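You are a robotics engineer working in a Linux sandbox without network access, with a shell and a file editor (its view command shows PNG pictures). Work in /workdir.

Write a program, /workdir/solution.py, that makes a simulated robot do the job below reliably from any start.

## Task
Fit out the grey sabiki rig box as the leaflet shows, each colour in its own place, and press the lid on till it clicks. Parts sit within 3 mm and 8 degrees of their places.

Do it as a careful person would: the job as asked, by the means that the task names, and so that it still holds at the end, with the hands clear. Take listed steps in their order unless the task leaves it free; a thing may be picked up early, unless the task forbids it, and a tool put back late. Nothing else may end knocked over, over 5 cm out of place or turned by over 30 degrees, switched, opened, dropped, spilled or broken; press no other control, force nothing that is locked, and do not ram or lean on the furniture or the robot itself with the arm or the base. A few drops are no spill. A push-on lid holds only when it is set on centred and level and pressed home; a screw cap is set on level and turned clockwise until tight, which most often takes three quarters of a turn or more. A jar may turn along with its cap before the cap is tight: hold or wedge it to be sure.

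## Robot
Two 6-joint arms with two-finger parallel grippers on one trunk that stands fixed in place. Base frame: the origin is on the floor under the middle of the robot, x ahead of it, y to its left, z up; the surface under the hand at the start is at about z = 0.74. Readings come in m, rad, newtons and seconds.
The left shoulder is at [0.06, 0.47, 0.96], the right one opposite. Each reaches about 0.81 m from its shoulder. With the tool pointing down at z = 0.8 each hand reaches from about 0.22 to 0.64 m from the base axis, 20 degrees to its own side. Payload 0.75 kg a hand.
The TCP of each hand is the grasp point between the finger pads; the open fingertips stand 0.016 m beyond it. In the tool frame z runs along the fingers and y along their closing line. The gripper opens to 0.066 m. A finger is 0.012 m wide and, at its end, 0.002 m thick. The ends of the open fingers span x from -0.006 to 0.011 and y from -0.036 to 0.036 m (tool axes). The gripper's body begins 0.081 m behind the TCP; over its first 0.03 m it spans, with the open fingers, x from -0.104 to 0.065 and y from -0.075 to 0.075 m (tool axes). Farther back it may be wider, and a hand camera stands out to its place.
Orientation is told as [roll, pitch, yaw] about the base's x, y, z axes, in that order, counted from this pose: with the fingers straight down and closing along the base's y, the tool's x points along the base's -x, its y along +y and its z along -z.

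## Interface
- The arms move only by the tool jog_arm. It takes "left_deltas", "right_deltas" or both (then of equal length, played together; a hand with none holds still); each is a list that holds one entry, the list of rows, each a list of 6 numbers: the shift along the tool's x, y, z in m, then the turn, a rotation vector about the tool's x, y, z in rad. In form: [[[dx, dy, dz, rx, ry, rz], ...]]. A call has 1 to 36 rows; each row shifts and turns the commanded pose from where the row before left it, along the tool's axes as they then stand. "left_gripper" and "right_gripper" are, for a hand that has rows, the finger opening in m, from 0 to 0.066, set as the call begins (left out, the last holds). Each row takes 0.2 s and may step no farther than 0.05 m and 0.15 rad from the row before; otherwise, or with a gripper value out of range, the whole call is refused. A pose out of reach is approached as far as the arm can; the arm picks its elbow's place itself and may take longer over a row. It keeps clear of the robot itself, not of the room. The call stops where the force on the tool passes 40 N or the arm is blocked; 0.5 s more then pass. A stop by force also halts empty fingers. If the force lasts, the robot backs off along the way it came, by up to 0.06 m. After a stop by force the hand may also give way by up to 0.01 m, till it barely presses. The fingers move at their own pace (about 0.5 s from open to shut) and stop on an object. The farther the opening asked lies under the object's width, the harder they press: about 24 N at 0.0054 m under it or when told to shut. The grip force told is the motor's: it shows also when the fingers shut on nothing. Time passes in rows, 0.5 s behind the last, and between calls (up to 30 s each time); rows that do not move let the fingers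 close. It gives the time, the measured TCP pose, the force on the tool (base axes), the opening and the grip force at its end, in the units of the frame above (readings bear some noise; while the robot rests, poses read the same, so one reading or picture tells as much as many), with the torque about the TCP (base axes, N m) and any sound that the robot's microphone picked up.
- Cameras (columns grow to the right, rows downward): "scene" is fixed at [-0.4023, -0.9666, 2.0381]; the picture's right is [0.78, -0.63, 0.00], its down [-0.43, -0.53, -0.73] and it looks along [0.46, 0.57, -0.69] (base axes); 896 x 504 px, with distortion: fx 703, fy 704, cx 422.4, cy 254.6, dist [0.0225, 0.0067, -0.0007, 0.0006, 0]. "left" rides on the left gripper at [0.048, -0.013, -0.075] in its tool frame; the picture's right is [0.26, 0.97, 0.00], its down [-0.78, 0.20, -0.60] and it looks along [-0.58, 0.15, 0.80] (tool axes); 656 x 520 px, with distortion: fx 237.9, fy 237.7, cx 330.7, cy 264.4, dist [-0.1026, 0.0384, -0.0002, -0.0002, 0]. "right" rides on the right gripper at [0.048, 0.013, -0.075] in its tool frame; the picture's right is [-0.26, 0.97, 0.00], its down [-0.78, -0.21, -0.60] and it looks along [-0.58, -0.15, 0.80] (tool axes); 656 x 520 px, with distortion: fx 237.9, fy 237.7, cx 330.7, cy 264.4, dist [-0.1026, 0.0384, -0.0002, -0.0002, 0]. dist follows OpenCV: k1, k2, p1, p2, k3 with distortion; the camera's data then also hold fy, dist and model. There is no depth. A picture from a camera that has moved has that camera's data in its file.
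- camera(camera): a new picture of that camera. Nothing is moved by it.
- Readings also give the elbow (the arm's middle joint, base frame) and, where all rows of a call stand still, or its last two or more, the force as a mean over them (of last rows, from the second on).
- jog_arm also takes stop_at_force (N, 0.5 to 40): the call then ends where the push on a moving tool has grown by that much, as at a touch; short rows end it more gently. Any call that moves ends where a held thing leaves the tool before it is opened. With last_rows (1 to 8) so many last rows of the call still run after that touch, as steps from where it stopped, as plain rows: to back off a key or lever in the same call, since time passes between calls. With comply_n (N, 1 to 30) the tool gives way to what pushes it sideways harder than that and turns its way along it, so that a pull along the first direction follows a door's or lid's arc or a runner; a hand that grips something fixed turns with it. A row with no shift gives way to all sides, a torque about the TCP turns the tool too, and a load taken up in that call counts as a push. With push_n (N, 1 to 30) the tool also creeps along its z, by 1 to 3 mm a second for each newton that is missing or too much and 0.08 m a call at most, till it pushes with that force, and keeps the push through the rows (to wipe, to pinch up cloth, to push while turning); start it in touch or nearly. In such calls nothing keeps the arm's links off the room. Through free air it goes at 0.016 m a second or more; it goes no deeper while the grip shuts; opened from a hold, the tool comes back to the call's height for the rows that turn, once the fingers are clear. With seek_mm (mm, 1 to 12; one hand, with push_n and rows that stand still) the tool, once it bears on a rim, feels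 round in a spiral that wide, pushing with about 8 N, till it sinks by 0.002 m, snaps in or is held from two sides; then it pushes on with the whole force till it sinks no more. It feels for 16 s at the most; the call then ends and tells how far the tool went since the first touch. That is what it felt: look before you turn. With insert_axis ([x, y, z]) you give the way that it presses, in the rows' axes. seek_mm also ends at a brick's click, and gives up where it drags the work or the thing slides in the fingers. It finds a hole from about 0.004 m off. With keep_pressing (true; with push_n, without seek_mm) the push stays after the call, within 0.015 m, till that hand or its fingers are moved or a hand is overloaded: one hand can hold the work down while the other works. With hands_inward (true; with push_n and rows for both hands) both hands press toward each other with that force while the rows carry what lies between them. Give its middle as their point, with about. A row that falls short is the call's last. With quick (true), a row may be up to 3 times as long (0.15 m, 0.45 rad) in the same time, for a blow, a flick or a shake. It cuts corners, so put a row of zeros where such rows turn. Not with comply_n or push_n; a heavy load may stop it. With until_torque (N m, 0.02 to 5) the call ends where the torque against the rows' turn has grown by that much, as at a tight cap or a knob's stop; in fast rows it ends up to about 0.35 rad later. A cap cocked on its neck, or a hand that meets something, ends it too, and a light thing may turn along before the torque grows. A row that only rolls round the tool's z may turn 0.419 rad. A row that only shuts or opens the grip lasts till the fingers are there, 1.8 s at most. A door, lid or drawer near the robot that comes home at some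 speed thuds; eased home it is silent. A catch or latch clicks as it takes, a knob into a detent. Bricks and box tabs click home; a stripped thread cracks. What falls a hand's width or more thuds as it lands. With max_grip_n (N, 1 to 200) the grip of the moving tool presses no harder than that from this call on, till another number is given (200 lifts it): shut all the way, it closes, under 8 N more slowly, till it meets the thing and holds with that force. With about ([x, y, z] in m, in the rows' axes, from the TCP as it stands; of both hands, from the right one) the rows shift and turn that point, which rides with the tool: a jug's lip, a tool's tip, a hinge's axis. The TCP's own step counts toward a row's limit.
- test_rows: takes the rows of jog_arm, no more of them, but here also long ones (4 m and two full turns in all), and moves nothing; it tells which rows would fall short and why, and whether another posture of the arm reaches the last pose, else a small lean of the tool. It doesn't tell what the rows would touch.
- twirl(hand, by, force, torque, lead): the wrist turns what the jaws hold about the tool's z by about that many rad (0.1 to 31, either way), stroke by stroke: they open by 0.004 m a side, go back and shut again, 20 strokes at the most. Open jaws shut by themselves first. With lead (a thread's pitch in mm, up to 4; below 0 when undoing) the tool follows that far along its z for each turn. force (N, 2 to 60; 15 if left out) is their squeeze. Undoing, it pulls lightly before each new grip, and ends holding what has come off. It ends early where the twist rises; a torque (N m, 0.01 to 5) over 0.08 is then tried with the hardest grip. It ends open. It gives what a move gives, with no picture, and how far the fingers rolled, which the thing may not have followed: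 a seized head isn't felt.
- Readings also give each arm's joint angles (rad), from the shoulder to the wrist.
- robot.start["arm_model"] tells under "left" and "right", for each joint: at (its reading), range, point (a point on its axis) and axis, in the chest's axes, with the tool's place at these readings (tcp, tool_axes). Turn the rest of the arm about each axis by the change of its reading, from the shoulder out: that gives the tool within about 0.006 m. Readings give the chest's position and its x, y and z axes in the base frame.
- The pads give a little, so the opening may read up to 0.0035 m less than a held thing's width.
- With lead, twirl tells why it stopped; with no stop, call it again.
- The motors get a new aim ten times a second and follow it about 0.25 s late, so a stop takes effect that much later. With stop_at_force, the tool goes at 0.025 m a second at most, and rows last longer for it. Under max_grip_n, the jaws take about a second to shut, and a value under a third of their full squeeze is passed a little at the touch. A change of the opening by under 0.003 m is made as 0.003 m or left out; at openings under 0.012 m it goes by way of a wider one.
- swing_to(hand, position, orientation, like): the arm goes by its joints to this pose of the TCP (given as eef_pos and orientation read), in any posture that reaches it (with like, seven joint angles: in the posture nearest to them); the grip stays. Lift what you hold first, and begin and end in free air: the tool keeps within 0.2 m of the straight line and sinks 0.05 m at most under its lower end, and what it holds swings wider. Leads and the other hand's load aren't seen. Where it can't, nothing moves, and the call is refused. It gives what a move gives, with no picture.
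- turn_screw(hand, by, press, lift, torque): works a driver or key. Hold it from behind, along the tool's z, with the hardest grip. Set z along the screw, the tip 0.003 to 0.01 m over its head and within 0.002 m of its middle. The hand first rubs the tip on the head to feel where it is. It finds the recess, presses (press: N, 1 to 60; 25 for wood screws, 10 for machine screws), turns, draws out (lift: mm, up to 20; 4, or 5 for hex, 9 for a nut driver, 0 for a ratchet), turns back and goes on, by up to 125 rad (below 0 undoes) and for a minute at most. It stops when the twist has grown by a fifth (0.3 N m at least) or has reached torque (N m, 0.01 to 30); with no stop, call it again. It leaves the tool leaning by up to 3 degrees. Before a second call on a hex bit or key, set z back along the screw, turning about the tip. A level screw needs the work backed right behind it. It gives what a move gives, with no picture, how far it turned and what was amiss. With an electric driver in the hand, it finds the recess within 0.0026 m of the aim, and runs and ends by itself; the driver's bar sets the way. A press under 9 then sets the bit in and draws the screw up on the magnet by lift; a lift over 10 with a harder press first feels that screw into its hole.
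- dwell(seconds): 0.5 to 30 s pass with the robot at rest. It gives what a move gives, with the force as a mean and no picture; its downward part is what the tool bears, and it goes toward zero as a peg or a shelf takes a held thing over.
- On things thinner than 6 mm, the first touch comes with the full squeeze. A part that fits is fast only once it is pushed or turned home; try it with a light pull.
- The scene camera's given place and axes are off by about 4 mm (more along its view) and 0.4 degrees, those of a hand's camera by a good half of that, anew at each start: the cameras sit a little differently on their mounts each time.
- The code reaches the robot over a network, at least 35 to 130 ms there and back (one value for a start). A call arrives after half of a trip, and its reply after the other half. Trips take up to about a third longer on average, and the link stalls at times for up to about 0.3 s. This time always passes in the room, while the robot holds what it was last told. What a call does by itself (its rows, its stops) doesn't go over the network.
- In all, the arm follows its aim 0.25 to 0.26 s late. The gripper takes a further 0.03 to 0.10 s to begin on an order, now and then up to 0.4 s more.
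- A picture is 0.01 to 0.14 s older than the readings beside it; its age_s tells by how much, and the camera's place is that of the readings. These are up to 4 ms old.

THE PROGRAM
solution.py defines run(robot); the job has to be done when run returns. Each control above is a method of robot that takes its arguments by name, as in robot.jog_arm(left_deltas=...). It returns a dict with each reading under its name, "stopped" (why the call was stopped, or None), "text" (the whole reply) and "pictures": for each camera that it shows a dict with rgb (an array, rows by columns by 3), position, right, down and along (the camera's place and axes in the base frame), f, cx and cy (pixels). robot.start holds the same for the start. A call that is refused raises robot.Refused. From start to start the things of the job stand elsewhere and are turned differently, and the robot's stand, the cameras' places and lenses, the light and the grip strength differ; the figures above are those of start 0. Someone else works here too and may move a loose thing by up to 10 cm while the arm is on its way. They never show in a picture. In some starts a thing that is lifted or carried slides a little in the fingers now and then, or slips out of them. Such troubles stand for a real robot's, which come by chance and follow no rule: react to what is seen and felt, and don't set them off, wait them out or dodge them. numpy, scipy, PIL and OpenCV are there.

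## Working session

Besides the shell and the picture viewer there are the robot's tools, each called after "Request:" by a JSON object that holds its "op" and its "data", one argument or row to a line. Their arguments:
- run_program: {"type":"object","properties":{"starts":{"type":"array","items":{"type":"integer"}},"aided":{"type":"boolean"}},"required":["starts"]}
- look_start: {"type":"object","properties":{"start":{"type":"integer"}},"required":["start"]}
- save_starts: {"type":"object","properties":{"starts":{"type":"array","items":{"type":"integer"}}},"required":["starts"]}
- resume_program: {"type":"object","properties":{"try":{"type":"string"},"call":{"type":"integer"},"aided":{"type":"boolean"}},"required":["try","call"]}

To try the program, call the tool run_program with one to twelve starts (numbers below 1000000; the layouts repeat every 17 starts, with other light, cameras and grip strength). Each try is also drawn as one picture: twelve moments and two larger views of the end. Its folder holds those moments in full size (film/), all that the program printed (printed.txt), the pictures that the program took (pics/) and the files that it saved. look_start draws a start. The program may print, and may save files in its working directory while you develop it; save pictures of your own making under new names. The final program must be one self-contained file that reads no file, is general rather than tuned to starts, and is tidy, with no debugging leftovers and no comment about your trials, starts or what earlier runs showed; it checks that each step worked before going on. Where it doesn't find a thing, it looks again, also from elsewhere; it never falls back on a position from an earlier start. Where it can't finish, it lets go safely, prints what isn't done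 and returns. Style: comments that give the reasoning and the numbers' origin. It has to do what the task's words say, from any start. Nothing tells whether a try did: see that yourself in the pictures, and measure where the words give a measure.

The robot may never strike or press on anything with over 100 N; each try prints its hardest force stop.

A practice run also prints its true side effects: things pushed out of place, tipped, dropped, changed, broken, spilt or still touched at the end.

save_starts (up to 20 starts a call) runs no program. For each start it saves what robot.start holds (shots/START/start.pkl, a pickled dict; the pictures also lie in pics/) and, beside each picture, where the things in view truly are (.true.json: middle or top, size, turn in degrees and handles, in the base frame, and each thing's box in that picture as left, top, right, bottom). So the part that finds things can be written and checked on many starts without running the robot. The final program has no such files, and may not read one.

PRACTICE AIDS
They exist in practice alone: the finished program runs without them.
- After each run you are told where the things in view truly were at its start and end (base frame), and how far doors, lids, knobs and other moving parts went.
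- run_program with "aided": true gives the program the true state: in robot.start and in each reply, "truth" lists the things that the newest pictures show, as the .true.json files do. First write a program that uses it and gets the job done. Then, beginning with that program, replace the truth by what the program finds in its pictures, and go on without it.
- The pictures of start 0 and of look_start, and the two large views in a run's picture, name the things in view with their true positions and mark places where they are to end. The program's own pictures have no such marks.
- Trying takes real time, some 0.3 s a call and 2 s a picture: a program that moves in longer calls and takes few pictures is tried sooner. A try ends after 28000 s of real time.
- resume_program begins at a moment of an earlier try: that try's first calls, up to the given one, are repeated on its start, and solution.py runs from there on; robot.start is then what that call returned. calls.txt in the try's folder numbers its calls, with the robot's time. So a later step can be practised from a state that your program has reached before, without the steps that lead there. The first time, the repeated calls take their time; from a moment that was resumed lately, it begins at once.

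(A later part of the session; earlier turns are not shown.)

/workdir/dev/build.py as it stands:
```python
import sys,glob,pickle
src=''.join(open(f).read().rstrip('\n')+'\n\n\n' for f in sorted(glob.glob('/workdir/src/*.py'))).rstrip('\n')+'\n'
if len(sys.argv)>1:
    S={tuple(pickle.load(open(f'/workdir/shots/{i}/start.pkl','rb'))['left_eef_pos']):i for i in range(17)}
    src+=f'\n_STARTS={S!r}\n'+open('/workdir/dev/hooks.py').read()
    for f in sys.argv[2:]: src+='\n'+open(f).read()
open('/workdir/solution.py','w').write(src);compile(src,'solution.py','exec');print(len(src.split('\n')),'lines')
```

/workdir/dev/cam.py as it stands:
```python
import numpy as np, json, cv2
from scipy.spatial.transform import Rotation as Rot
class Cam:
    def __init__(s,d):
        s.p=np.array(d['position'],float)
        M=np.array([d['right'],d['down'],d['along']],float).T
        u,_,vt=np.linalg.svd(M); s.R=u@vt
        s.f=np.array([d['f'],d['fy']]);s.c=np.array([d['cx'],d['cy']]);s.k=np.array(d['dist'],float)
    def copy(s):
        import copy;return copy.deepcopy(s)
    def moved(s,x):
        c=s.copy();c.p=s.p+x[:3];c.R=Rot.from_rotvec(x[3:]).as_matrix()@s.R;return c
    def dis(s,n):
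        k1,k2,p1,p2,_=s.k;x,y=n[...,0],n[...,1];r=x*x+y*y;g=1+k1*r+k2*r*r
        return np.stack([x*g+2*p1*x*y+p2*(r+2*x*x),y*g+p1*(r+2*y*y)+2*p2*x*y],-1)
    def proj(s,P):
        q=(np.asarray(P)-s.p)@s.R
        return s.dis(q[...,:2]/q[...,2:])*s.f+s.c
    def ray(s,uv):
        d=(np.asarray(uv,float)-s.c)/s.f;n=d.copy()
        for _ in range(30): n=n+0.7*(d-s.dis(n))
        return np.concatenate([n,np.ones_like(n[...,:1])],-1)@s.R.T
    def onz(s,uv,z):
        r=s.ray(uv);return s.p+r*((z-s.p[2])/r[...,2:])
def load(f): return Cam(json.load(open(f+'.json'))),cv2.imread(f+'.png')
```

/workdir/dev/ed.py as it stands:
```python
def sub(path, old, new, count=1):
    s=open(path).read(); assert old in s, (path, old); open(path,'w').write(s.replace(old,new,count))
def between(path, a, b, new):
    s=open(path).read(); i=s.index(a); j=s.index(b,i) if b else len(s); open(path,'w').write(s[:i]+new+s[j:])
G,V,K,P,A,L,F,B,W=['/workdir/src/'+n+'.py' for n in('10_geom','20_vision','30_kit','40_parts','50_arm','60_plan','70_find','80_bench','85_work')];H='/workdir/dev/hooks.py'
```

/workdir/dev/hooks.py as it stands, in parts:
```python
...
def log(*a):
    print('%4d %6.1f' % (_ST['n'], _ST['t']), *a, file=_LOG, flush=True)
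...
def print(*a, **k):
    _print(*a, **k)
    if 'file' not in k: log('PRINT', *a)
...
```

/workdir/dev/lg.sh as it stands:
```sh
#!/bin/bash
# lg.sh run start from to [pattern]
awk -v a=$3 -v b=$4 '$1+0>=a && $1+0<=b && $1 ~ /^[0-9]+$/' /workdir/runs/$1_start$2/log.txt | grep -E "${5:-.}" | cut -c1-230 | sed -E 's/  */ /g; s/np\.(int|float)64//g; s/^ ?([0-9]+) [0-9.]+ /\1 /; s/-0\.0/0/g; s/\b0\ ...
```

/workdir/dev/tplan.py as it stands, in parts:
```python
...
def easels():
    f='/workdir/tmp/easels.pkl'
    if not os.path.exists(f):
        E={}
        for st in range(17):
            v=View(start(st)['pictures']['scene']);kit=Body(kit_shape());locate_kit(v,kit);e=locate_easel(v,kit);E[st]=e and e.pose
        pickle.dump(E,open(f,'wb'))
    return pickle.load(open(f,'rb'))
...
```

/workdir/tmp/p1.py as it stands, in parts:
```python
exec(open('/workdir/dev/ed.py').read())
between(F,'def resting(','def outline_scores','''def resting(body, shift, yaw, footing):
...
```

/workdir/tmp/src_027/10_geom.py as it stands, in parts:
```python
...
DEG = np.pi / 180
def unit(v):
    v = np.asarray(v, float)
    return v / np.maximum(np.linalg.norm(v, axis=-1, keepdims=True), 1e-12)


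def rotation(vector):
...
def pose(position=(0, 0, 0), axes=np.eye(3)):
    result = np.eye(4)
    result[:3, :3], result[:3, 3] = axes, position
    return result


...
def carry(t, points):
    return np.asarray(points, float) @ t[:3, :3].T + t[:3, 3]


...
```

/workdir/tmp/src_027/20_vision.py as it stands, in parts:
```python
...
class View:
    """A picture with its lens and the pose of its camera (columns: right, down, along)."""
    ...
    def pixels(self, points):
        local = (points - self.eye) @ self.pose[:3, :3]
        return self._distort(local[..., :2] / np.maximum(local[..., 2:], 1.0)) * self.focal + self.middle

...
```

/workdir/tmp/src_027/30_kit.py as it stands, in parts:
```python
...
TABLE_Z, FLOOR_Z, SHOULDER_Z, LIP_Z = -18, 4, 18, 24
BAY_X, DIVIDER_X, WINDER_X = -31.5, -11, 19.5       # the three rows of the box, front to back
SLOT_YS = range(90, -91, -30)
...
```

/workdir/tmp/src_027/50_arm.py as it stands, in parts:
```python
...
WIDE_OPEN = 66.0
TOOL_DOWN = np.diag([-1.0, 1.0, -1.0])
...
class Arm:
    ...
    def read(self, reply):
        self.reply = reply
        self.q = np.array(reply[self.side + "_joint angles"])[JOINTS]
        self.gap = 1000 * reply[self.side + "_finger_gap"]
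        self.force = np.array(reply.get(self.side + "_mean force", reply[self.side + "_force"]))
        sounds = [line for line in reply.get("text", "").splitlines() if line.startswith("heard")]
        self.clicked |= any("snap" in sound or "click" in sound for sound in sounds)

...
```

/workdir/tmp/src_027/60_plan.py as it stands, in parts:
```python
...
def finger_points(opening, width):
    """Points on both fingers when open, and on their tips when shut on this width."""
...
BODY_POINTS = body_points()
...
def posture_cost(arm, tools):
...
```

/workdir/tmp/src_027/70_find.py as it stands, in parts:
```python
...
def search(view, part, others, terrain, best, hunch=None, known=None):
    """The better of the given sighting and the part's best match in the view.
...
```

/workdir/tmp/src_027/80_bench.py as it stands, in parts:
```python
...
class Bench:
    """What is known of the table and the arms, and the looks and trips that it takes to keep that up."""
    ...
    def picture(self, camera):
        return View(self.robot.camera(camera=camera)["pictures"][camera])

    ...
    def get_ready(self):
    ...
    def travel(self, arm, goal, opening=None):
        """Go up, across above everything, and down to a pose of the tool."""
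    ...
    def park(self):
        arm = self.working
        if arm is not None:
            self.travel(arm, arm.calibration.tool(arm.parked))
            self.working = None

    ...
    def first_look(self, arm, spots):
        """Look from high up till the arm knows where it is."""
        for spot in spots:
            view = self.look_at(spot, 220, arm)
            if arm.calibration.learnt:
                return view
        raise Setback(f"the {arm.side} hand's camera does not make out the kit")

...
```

```bash
cd /workdir; head -c 900 dev/e8.py; echo ....; tail -30 dev/hooks.py | cut -c1-170; cat dev/ortho.py | head -30 | cut -c1-170; python3 -c "
import pickle,numpy as np;e=pickle.load(open('tmp/easels.pkl','rb'))
for k in range(17):
    try:print(k,np.round(e[k][:3,3]),np.round(np.degrees(np.arctan2(e[k][1,0],e[k][0,0]))),end=' | ')
    except Exception as x:print(x);break"
```

```text
def _way(v):
    ys,zs,xb={'A':(-0.9,(20.5,17.5),0),'B':(-0.9,(22.5,19.5),0),'C':(-0.2,(22.5,19.5),-0.5)}[v]
    return [step(x,y,z,about_x=-2.8) for x,y,z in ((0,ys,28),(0,ys,zs[0]),(xb,2.2,zs[1]),(xb,2.2,10))]+[step(xb,0.5,2)]
def experiment(robot):
    b=Bench(robot);b.get_ready();b.survey()
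    p=[p for p in b.parts if p.name=='long divider'][0]
    route,arm=take(b,p);berth,final=route.berth_for(arm);res=[]
    order='ABC' if _ST['n']%3==0 else 'BCA' if _ST['n']%3==1 else 'CAB'
    try:
        for v in order*4:
            berth.way=_way(v);s=Setting(b,arm,route,berth,final)
            s.hover();s.line_up(s.UNLIKELY);log('VARIANT',v)
            ok=s.go_in(step())
            high=s.miss(step())[1]
            if ok: b.check(arm,arm.shift(s.tool_at(step(z=28)),pace=4))
            res.append(v+('+' if ok and high<6 else '?' if ok else '-'))
    except (Setback,Slid) as e: res.appe....
_wrap(Setting, 'line_up', lambda r, s, m: log('  lined up', 'part off', _fmt(difference(s.arm.tool @ s.load.pose, s.target))))
_wrap(None, 'dislodge', lambda r, b, p: log('  DISLODGED', p.name))
def _after_fit(r, b, p, *a):
    if _ST.get(id(p)) == id(p.pose): return
    _ST[id(p)] = id(p.pose)
    log('== FIT', p.name, r, None if p.pose is None or p.host is not None and p.host.pose is None else _fmt(difference(p.pose, p.twin_nearest(p.place, p.pose)))); _dump()
_wrap(None, 'fit', _after_fit)
_print = print
def print(*a, **k):
    _print(*a, **k)
    if 'file' not in k: log('PRINT', *a)
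def true_find(b, part, view=None):
    T = _ST['truth']
    if part.name == 'lid': part.pose = pose((-25, -255, 23)); return
    if part.name not in T: raise Setback('no truth')
    ref = _ST['origin']; t = T[part.name]
    R = rotation(Z * (t['yaw'] + 90) * DEG)
    if t['tilt'] > 45: R = rotation(Z * t['yaw'] * DEG) @ rotation(X * np.pi / 2)
    part.pose = pose(1000 * np.array(t['centre']) - ref, R)
_run = run
def run(robot):
    robot = _Proxy(robot)
    key = tuple(robot.start['left_eef_pos']); st = _STARTS.get(key); _ST['start'] = st
    if st is not None: _ST['origin'] = np.array([480 + 50 * (st == 15), 10 - 50 * (st == 0) + 50 * (st in (1, 8, 10, 15)), 758.])
    try:
        globals().get('experiment', _run)(robot)
    except Exception:
        log(_tb.format_exc()); _print(_tb.format_exc()[-600:])
    finally:
        log('END'); _dump()
from cam import *
def ortho(c,im,o,u,v,ur,vr,sc=8,g=0.55,step=10):
    """plane through o spanned by u (right), v (down); ranges in mm"""
    U,V=np.meshgrid(np.arange(ur[0],ur[1],np.sign(ur[1]-ur[0])/sc),np.arange(vr[0],vr[1],np.sign(vr[1]-vr[0])/sc))
    P=np.array(o)+(U[...,None]*np.array(u)+V[...,None]*np.array(v))/1000
    uv=c.proj(P).astype(np.float32)
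    r=cv2.remap(im.astype(np.float32)/255,uv[...,0],uv[...,1],cv2.INTER_CUBIC).clip(0,1)
    r=(r**g*255).astype(np.uint8)
    for a in range(-1000,1000,step):
        X=int(round((a-ur[0])*sc*np.sign(ur[1]-ur[0])))
        if 0<=X<r.shape[1]:
            cv2.putText(r,str(a),(X-10,12),0,0.4,(0,255,255),1)
            for b in range(-1000,1000,step):
                Y=int(round((b-vr[0])*sc*np.sign(vr[1]-vr[0])))
                if 0<=Y<r.shape[0]: cv2.circle(r,(X,Y),1,(0,255,255),-1)
        Y=int(round((a-vr[0])*sc*np.sign(vr[1]-vr[0])))
        if 0<=Y<r.shape[0]: cv2.putText(r,str(a),(0,Y+4),0,0.4,(0,255,255),1)
    return r
0 [161.  12. -17.] -3.0 | 1 [146.  75. -17.] -1.0 | 2 [160. -32. -17.] -7.0 | 3 [185.  19. -17.] -13.0 | 4 [182.  41. -17.] -1.0 | 5 [166. 101. -16.] -4.0 | 6 [159.  39. -16.] 9.0 | 7 [160.  75. -17.] -2.0 | 8 [163. -14. -17.] -2.0 | 9 [162. -57. -17.] -0.0 | 10 [176.  32. -17.] 5.0 | 11 [145.  75. -17.] 4.0 | 12 [168. -30. -18.] -2.0 | 13 [149. -70. -17.] -4.0 | 14 [179.   5. -16.] 6.0 | 15 [161. -70. -17.] -7.0 | 16 [161.  73. -16.] 4.0 | 
```

```bash
cd /workdir; cat > dev/e9.py <<'E'
def experiment(robot):
    import pickle
    b=Bench(robot);b.get_ready()
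    arm=b.arms[0]
    b.first_look(arm,((-140,10),(-60,-60),(-130,-130)))
    easel=b.fixtures[1].pose;out=[]
    slope=unit([149,0,263]);normal=np.array([-slope[2],0,slope[0]])
    for y,s,d,lean in ((-140,55,135,15),(-147,62,125,20),(-133,50,120,20),(-140,68,115,25),(-144,57,112,25),(-137,60,110,25)):
        P=carry(easel,s*slope+y*Y)
        tool=pose(axes=easel[:3,:3]@rotation(-lean*DEG*Y)@TOOL_DOWN)
        cam=tool@arm.mount
        ray=unit(cam[:3,2]-0.12*cam[:3,1])
        tool[:3,3]=P-d*ray-cam[:3,3]
        room=b.ground.room(tool[None],np.vstack([BODY_POINTS,finger_points(66,0)]),8)[0]
        print(np.round(tool[:3,3]),round(room),posture_cost(arm,tool[None]))
        if room<5 or tool[2,3]<62: continue
        b.travel(arm,tool,WIDE_OPEN)
        v=b.picture('right')
        out.append((v.rgb.astype(np.uint8),v.focal,v.middle,v.lens,arm.tool@arm.mount))
    pickle.dump((easel,out),open('leaf.pkl','wb'))
    b.park()
E
python3 dev/build.py dev dev/e9.py
```

```text
2521 lines
```

Request:
{"op": "run_program", "data": {
  "starts": [5],
  "aided": true
}}

```text
start 5: the program ran to its end; ended at 37 s after 17 calls; force stops 0; side effects: none; picture: runs/029_start5/film.png
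truly, at the start (base frame, m): sinker rack middle [0.34, 0.085, 0.773], turned -90.0 degrees; thinnest pencil sinker middle [0.325, 0.24, 0.783], turned -90.0 degrees; thin pencil sinker middle [0.325, 0.32, 0.783], turned -90.0 degrees; thick pencil sinker middle [0.325, 0.2, 0.783], turned -90.0 degrees; thickest pencil sinker middle [0.325, 0.28, 0.783], turned -90.0 degrees; long divider middle [0.56, -0.24, 0.774], turned -90.0 degrees; short divider middle [0.34, -0.01, 0.775], turned -90.0 degrees; short divider middle [0.34, -0.055, 0.775], turned -90.0 degrees; green bead tube middle [0.58, -0.009, 0.781], turned -176.0 degrees; pink bead tube middle [0.392, -0.046, 0.781], turned -4.0 degrees; snap carton middle [0.353, -0.179, 0.782], turned -116.0 degrees; red rig winder middle [0.465, 0.229, 0.784], turned 0.0 degrees; orange rig winder middle [0.465, 0.331, 0.784], turned 0.0 degrees; yellow rig winder middle [0.465, 0.161, 0.784], turned 0.0 degrees; green rig winder middle [0.465, 0.297, 0.784], turned 0.0 degrees; teal rig winder middle [0.465, 0.365, 0.784], turned 0.0 degrees
truly, at the end (base frame, m): sinker rack middle [0.34, 0.085, 0.773], turned -90.0 degrees; thinnest pencil sinker middle [0.325, 0.24, 0.783], turned -90.0 degrees; thin pencil sinker middle [0.325, 0.32, 0.783], turned -90.0 degrees; thick pencil sinker middle [0.325, 0.2, 0.783], turned -90.0 degrees; thickest pencil sinker middle [0.325, 0.28, 0.783], turned -90.0 degrees; long divider middle [0.56, -0.24, 0.774], turned -90.0 degrees; short divider middle [0.34, -0.01, 0.775], turned -90.0 degrees; short divider middle [0.34, -0.055, 0.775], turned -90.0 degrees; green bead tube middle [0.58, -0.009, 0.781], turned -176.0 degrees; pink bead tube middle [0.392, -0.046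, 0.781], turned -4.0 degrees; snap carton middle [0.353, -0.179, 0.782], turned -116.0 degrees; red rig winder middle [0.465, 0.229, 0.784], turned 0.0 degrees; orange rig winder middle [0.465, 0.331, 0.784], turned 0.0 degrees; yellow rig winder middle [0.465, 0.161, 0.784], turned 0.0 degrees; green rig winder middle [0.465, 0.297, 0.784], turned 0.0 degrees; teal rig winder middle [0.465, 0.365, 0.784], turned 0.0 degrees
[153. -35.  66.] 52 [inf]
[161. -44.  63.] 33 [inf]
[159. -30.  49.] 23 [inf]
[170. -39.  60.] 12 [inf]
[167. -43.  48.] 6 [inf]
[170. -36.  50.] 2 [inf]
```

```bash
cd /workdir; cat > tmp/t30.py <<'E'
import sys,pickle,numpy as np,cv2
sys.path.insert(0,'/workdir')
src=''.join(open(f'/workdir/src/{n}.py').read()+'\n' for n in('10_geom','20_vision','30_kit'));exec(src)
easel,out=pickle.load(open(sys.argv[1],'rb'))
slope=unit([149,0,263]);sc=6
U,V=np.meshgrid(np.arange(-60,-220,-1/sc),np.arange(125,-5,-1/sc))
P=carry(easel,U[...,None]*Y+V[...,None]*slope)
ims=[]
for rgb,f,m,l,p in out:
    v=View(dict(rgb=rgb,f=f[0],fy=f[1],cx=m[0],cy=m[1],dist=l,right=p[:3,0],down=p[:3,1],along=p[:3,2],position=p[:3,3]/1000))
    ims.append(cv2.remap(v.rgb,v.pixels(P).astype(np.float32),None,cv2.INTER_CUBIC).clip(0,255).astype(np.uint8))
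print(len(ims));pickle.dump(ims,open('/workdir/tmp/leaf_ims.pkl','wb'))
cv2.imwrite('/workdir/tmp/a.png',ims[-1][...,::-1])
E
python3 tmp/t30.py runs/029_start5/leaf.pkl
```

```text
2
```

View /workdir/tmp/a.png

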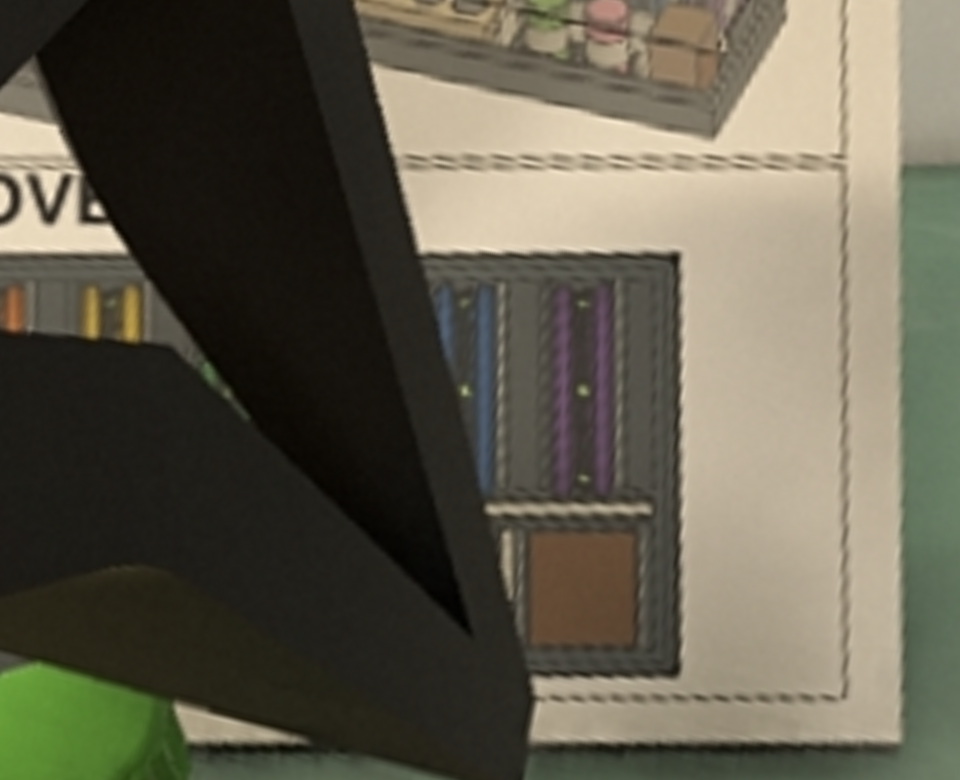

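```bash
cd /workdir; cat > tmp/t31.py <<'E'
import pickle,numpy as np,cv2
for im in pickle.load(open('/workdir/tmp/leaf_ims.pkl','rb')):
    im=im.astype(float);g=im.mean(-1)
    def edge(prof,a,b,sign):
        d=sign*np.gradient(cv2.GaussianBlur(prof[:,None],(0,0),2)[:,0])[a:b];w=(d-0.5*d.max()).clip(0);return a+(w*np.arange(len(w))).sum()/w.sum()
    def peak(prof,a,b):
        d=prof[a:b]-prof[a:b].min();w=(d-0.5*d.max()).clip(0);return a+(w*np.arange(len(w))).sum()/w.sum()
    p=g[:,555:615].mean(1)
    top,bot=edge(p,235,275,-1),edge(p,660,688,1);s=(bot-top)/107;c=(top+bot)/2
    ld=peak(p,495,525)
    bead=[peak((im[...,1]-im[...,2])[:,577:590].mean(1),a-15,a+15) for a in(303,390,478)]
    r=(im[...,0]-im[...,1])[:,545:625].mean(1);ct=edge(r,520,545,1),edge(r,635,660,-1)
    pu=(im[...,2]-im[...,1]);pu=np.c_[pu[:,557:567],pu[:,599:609]].mean(1);w=edge(pu,272,305,1),edge(pu,480,505,-1)
    f=lambda v:np.round((c-np.array(v))/s,2)
    print(round(s,3),'LD',f(ld),'beads',f(bead),f(np.mean(bead)),'flange',f(w),f(np.mean(w)),'carton',f(ct),f(np.mean(ct)))
E
python3 tmp/t31.py
```

```text
3.948 LD -10.97 beads [41.2  18.58 -4.33] 18.48 flange [44.2  -8.55] 17.82 carton [-16.97 -45.51] -31.24
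3.971 LD -11.03 beads [40.67 18.72 -3.39] 18.67 flange [44.77 -8.25] 18.26 carton [-17.04 -45.41] -31.23
```

```bash
cd /workdir; cat > tmp/t32.py <<'E'
import re,glob,sys,numpy as np
A=[]
for run in sys.argv[1:]:
  for d in sorted(glob.glob(f'/workdir/runs/{run}_start*')):
    last={};off=None;row={}
    for l in open(d+'/log.txt'):
        m=re.search(r'passes .* part off \((\S+) (\S+) (\S+)',l)
        if m: off=[float(x) for x in m.groups()]
        m=re.search(r'== FIT (\w+) winder True \((\S+) (\S+)',l)
        if m and m[1] not in row: row[m[1]]=(off[0],float(m[2]),float(m[3]));A.append(row[m[1]])
    print(d[-3:],' '.join('%4.1f>%4.1f'%(19.5+row[c][0],19.5+row[c][1]) for c in('red','orange','yellow','green','teal','blue','purple') if c in row))
A=np.array(A);print(A.mean(0),A.std(0),np.corrcoef(A[:,0],A[:,1])[0,1])
E
python3 tmp/t32.py 027 028; grep -A18 "review" runs/028_start202/log.txt | tail -22 | cut -c1-200 | sed -E 's/  */ /g' | head -8
```

```text
186 17.7>17.9 18.3>19.2 20.2>19.8 19.2>19.2 21.2>19.5 18.9>20.5 19.8>21.6
187 20.1>21.1 21.5>20.7 19.5>19.5 21.1>21.7 19.1>17.9 19.3>21.8 19.8>19.4
188 19.9>18.3 19.0>20.4 18.9>18.9 19.4>18.7 19.6>19.1 20.0>19.5 18.3>21.3
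189 19.0>19.3 19.9>20.1 20.4>20.0 20.0>20.4 19.6>21.3 20.6>20.4 19.2>20.6
190 20.2>19.7 18.3>18.2 19.7>20.3 20.2>20.5 19.7>19.7 18.3>20.1 20.2>21.1
191 19.0>19.5 18.6>18.7 19.6>19.3 19.4>19.5 19.9>19.9 19.7>19.9 19.4>20.9
192 20.2>18.1 19.7>19.6 21.1>20.6 20.0>20.9 20.6>19.4 19.4>19.2 19.6>19.4
193 19.7>18.6 20.8>19.5 20.1>20.5 18.6>19.5 19.4>20.9 19.8>21.0 18.4>17.7
194 20.4>19.9 18.0>17.8 20.1>20.5 18.6>18.8 19.6>20.9 20.0>20.9 18.4>17.8
195 19.3>19.6 20.0>19.7 19.1>18.1 19.4>17.9 20.2>19.4 19.4>19.4 20.3>21.3
196 19.2>18.4 19.7>19.3 19.4>18.7 20.3>19.5 21.1>20.9 21.2>20.7 18.6>18.0
197 18.6>19.7 18.7>19.0 19.0>19.0 17.8>17.5 17.7>18.6 17.1>17.7 19.0>21.6
198 19.6>19.1 19.9>20.5 19.1>19.4 19.8>19.6 19.6>21.6 21.6>21.1 18.7>19.8
199 20.2>19.7 19.2>20.9 18.5>18.4 20.6>20.3 20.0>19.9 19.9>20.9 19.3>17.8
200 19.7>18.9 17.3>17.8 19.3>18.9 18.9>19.6 19.8>19.6 19.8>21.2 19.4>18.9
201 19.4>19.0 20.4>20.4 19.4>18.8 20.9>21.0 19.9>19.5 20.8>20.9 19.5>20.6
202 20.2>19.4 19.6>19.0 20.6>17.3 20.3>20.5 21.2>21.6 20.4>20.0 19.7>22.1
203 19.8>18.7 20.1>19.3 21.4>20.7 20.9>20.1 19.3>20.3 19.5>20.4 19.8>21.2
204 19.2>20.3 20.0>19.8 20.1>20.4 19.5>20.9 19.7>19.9 20.0>19.5 20.1>20.2
205 19.6>19.7 19.0>18.3 17.3>18.0 19.2>18.7 18.8>19.4 18.9>19.5 18.2>19.1
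206 19.8>19.6 19.2>19.3 18.5>18.5 20.4>20.0 20.2>21.1 20.5>20.8 19.1>18.7
207 19.9>19.1 19.9>18.9 20.6>20.1 19.6>19.6 20.7>20.8 19.7>19.4 18.3>20.8
208 19.5>18.6 19.3>18.7 19.5>19.5 20.3>19.6 19.1>20.3 19.5>20.0 20.3>21.1
209 20.2>19.9 19.6>19.0 19.5>19.3 19.9>19.9 20.3>19.8 18.4>18.8 19.7>21.0
[ 0.10535714  0.21130952 -0.02738095] [0.82435104 1.02680883 0.49553991] 0.511166677484594
 289 681.7 review S0.81 S0.81 S0.82 S0.79 S0.71 S0.71 S0.68 S0.70 S0.67 S0.67 S0.66 S0.66 S0.66 S0.65 S0.63 S0.65 S0.58 S0.59 S0.64 S0.56 S0.95 S0.83 S0.92 S0.94 S0.88 S0.89 S0.88 S0.89 S0.91 S0.9
 289 681.7 pick lid ('right', 12, 14.0, 0)
 290 692.9 land l at [-232.7 268.5 242. ] off (-3.4 -2.0 0.5 | -0.3 -0.5 0.4) lag [18 1 0 -8 4 32] sag [ 4 15 -5 -5 8 9] F [-0.5, 0.5, 2.0] gap 66.0
 290 692.9 travel l [-229. 271. 242.] z [ 0.01 0.01 -1. ] q [ 0.54 -0.26 2.05 0. 1.34 0.55]
 291 698.9 land r at [ -24.7 -295.7 101.4] off (-0.7 0.5 -0.6 | -0.4 0.0 0.3) lag [ 1 6 -4 -9 9 4] sag [-5 6 5 5 5 -6] F [0.4, -0.2, 0.9] gap 28.8
 291 698.9 travel r [ -24. -296. 102.] z [ 0.01 0.71 -0.71] q [0.23 0.57 1.64 0.91 0.99 1.18]
 292 698.9 look r score 0.70 news (-0.4 0.9 0.0 | -0.1 -0.2 0.1) off (-1.1 1.4 -0.6 | -0.6 -0.2 0.4)
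 292 698.9 see lid True 0.76/487 moved (-1.2 0.5 -0.1 | -0.0 0.8 -0.2) at [ -24.9 -255.2 22.9] (0.3, 0.1)
```

```bash
cd /workdir; dev/lg.sh 028 201 86 124 "load|lined|look r" | cut -c1-190; python3 dev/show.py 028 201 93,103 1.0 2>&1 | tail -2; sed -n 1,12p dev/show.py | cut -c1-200
```

```text
88 look r score 0.76 news (-0.3 0.4 -0.4 | -0.1 0.1 -0.1) off (-0.4 -0.3 -1.7 | 0.1 -0.3 -0.2)
90 look r score 0.68 news (2.6 0.5 0.3 | 0.4 0.1 -0.1) off (1.6 0.3 -4.1 | 0.2 -0.1 -0.2)
90 load 0.17 0.84/139 from grip (-0.1 0.1 0.5 | -0.6 -0.1 0) at [-9.3 -0.5 56.4]
92 look r score 0.73 news (0 0.2 0.2 | 0.1 0 0) off (0.4 -0.8 -3.8 | 0.1 0.4 0.2)
92 load 0.17 0.88/138 from grip (-0.1 0 0.5 | -0.3 -0.1 0.1) at [-10.9 -1.6 44.2]
94 look r score 0.70 news (0.8 -0.8 -0.9 | -0.1 0.1 -0.2) off (0.6 -1.9 -3.6 | -0.2 0.1 0)
94 load 0.17 0.89/138 from grip (-0.1 0 0.4 | -0.3 -0.1 0.1) at [-10.4 -2.8 44.5]
94 lined up part off (0.6 -2.8 24.5 | -3.0 0.1 0)
103 look r score 0.75 news (0.1 0.1 0.3 | 0 -0.1 0) off (-0.7 -1.2 -1.5 | -0.1 0.2 0)
103 load 0.08 0.91/139 from grip (-0.1 0 0.2 | -0.5 0 -0.8) at [-11.8 -2.1 46.7]
105 look r score 0.70 news (-0.3 0 0.5 | 0 0 0) off (1.3 -0.3 2.7 | 0.1 -0.4 -0.2)
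105 load 0.08 0.87/139 from grip (-0.1 0 0.3 | -0.9 0 -0.8) at [-9.5 -1.2 50.7]
105 lined up part off (1.5 -1.2 30.7 | -2.7 -0.7 -0.2)
114 look r score 0.70 news (-0.4 0.2 0.2 | 0 -0.1 0) off (-0.2 -0.6 -0.1 | 0 -0.1 0.1)
114 load 0.08 0.90/139 from grip (0 -0.1 0.1 | -0.6 0 -0.9) at [-11.3 -1.4 48. ]
114 lined up part off (-0.3 -1.4 28.0 | -2.7 0.1 0.2)
123 look r score 0.69 news (0.1 -0.2 0 | 0 -0.1 0.1) off (-0.4 -0.6 -1.7 | -0.1 0 -0.3)
123 load 0.08 0.90/139 from grip (0 -0.2 0.1 | -0.6 0 -0.9) at [-11.5 -1.5 46.3]
123 lined up part off (-0.5 -1.5 26.3 | -2.9 0 -0.3)
           ~^^^
KeyError: 93
# show.py run start n[,n..] [scale] [crop]: pictures with the believed edges
exec(open('/workdir/dev/lib.py').read())
def load_view(folder,rec):
    fs=sorted(glob.glob(f'{folder}/pics/*_{rec["side"]}.png'));R=rec
    return fs
def views(folder):
    R=pickle.load(open(folder+'/rec.pkl','rb'))['looks'];out={}
    for side in('left','right'):
        fs=sorted(glob.glob(f'{folder}/pics/*_{side}.png'),key=lambda f:int(f.split('/')[-1].split('_')[0]))[3:]
        for f,r in zip(fs,[r for r in R if r['side']==side]): r['file']=f;out[r['n']]=r
    return out
def make(r):
```

```bash
cd /workdir; sed -n 12,40p dev/show.py | cut -c1-220; python3 dev/show.py 028 201 94,114 1.0 2>&1 | tail -2
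```

```text
def make(r):
    j=json.load(open(r['file'][:-3]+'json'));j['rgb']=cv2.imread(r['file'])[:,:,::-1];v=View(j);v.pose=r['pose']
    parts=[p for g in leaflet_steps() for p in g]
    for p,(n,T) in zip(parts,r['parts']): p.pose=T
    v.load=None
    if r['load']:
        c=[p for p in parts if p.name==r['load']];held=r['tool']@r['in_hand']
        v.load=c[r.get('which') or 0] if len(c)>1 else c[0];v.load.pose=held
    v.fingers=[Body(sh,r['tool']@pose(s*r['gap']/2*Y)) for s,sh in FINGERS.items()];v.hand=v.fingers
    v.parts=parts;v.fix=[Body(kit_shape())]+[Body(EASEL,T) for T in r['easel']];v.rec=r
    return v
if __name__=='__main__' and len(sys.argv)>3:
    V=views(f'/workdir/runs/{sys.argv[1]}_start{sys.argv[2]}');sc=float(sys.argv[4]) if len(sys.argv)>4 else 1
    crop=list(map(int,sys.argv[5].split(','))) if len(sys.argv)>5 else [0,0,656,520];ims=[];plain=len(sys.argv)>6
    for n in map(int,sys.argv[3].split(',')):
        v=make(V[n]);P=[p for p in v.parts if p.pose is not None]
        im=(cv2.resize(v.rgb[:,:,::-1]/255,None,fx=sc,fy=sc,interpolation=cv2.INTER_CUBIC).clip(0,1)**.75*255).astype(np.uint8)
        for bodies,others,col in(() if plain else((v.fix[:1],P,(0,255,0)),(P,v.fix,(255,0,255)))):
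            for u in v.pixels(Edges(v,bodies,others,3000,shun=v.fingers).points): x,y=np.round((u+.5)*sc-.5).astype(int);im[y:y+1+(sc>2.5),x:x+1+(sc>2.5)]=col
        im=im[int(crop[1]*sc):int(crop[3]*sc),int(crop[0]*sc):int(crop[2]*sc)].copy();cv2.putText(im,str(n),(5,18),0,.6,(0,255,255),1);ims.append(im)
    sheet(ims,max(1,min(len(ims),int(1500//ims[0].shape[1]))))
```

View /workdir/tmp/a.png

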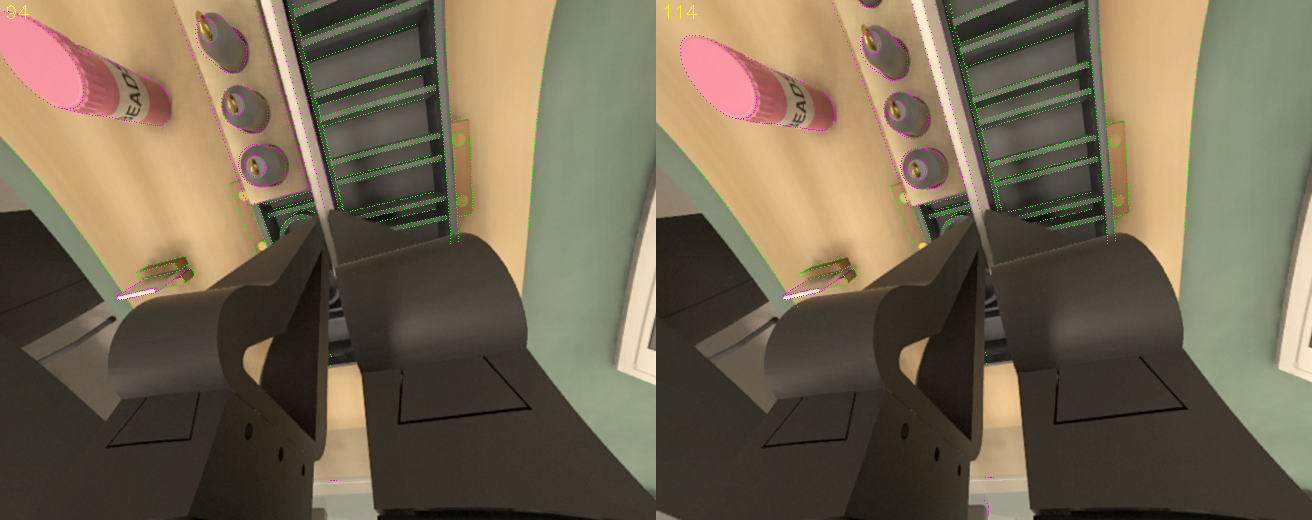

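```bash
cd /workdir; python3 - <<'E'
exec(open('dev/ed.py').read())
sub(K,"BAY_X, DIVIDER_X, WINDER_X = -31.5, -11, 19.5       # the three rows of the box, front to back","BAY_X, DIVIDER_X, WINDER_X = -31.5, -11, 18.75      # the three rows, front to back, as in the leaflet's top view")
E
sed -i 's/19\.5/18.75/g' tmp/t32.py; python3 dev/build.py dev; rm -rf tmp/src_030; cp -r src tmp/src_030
```

```text
2499 lines
```

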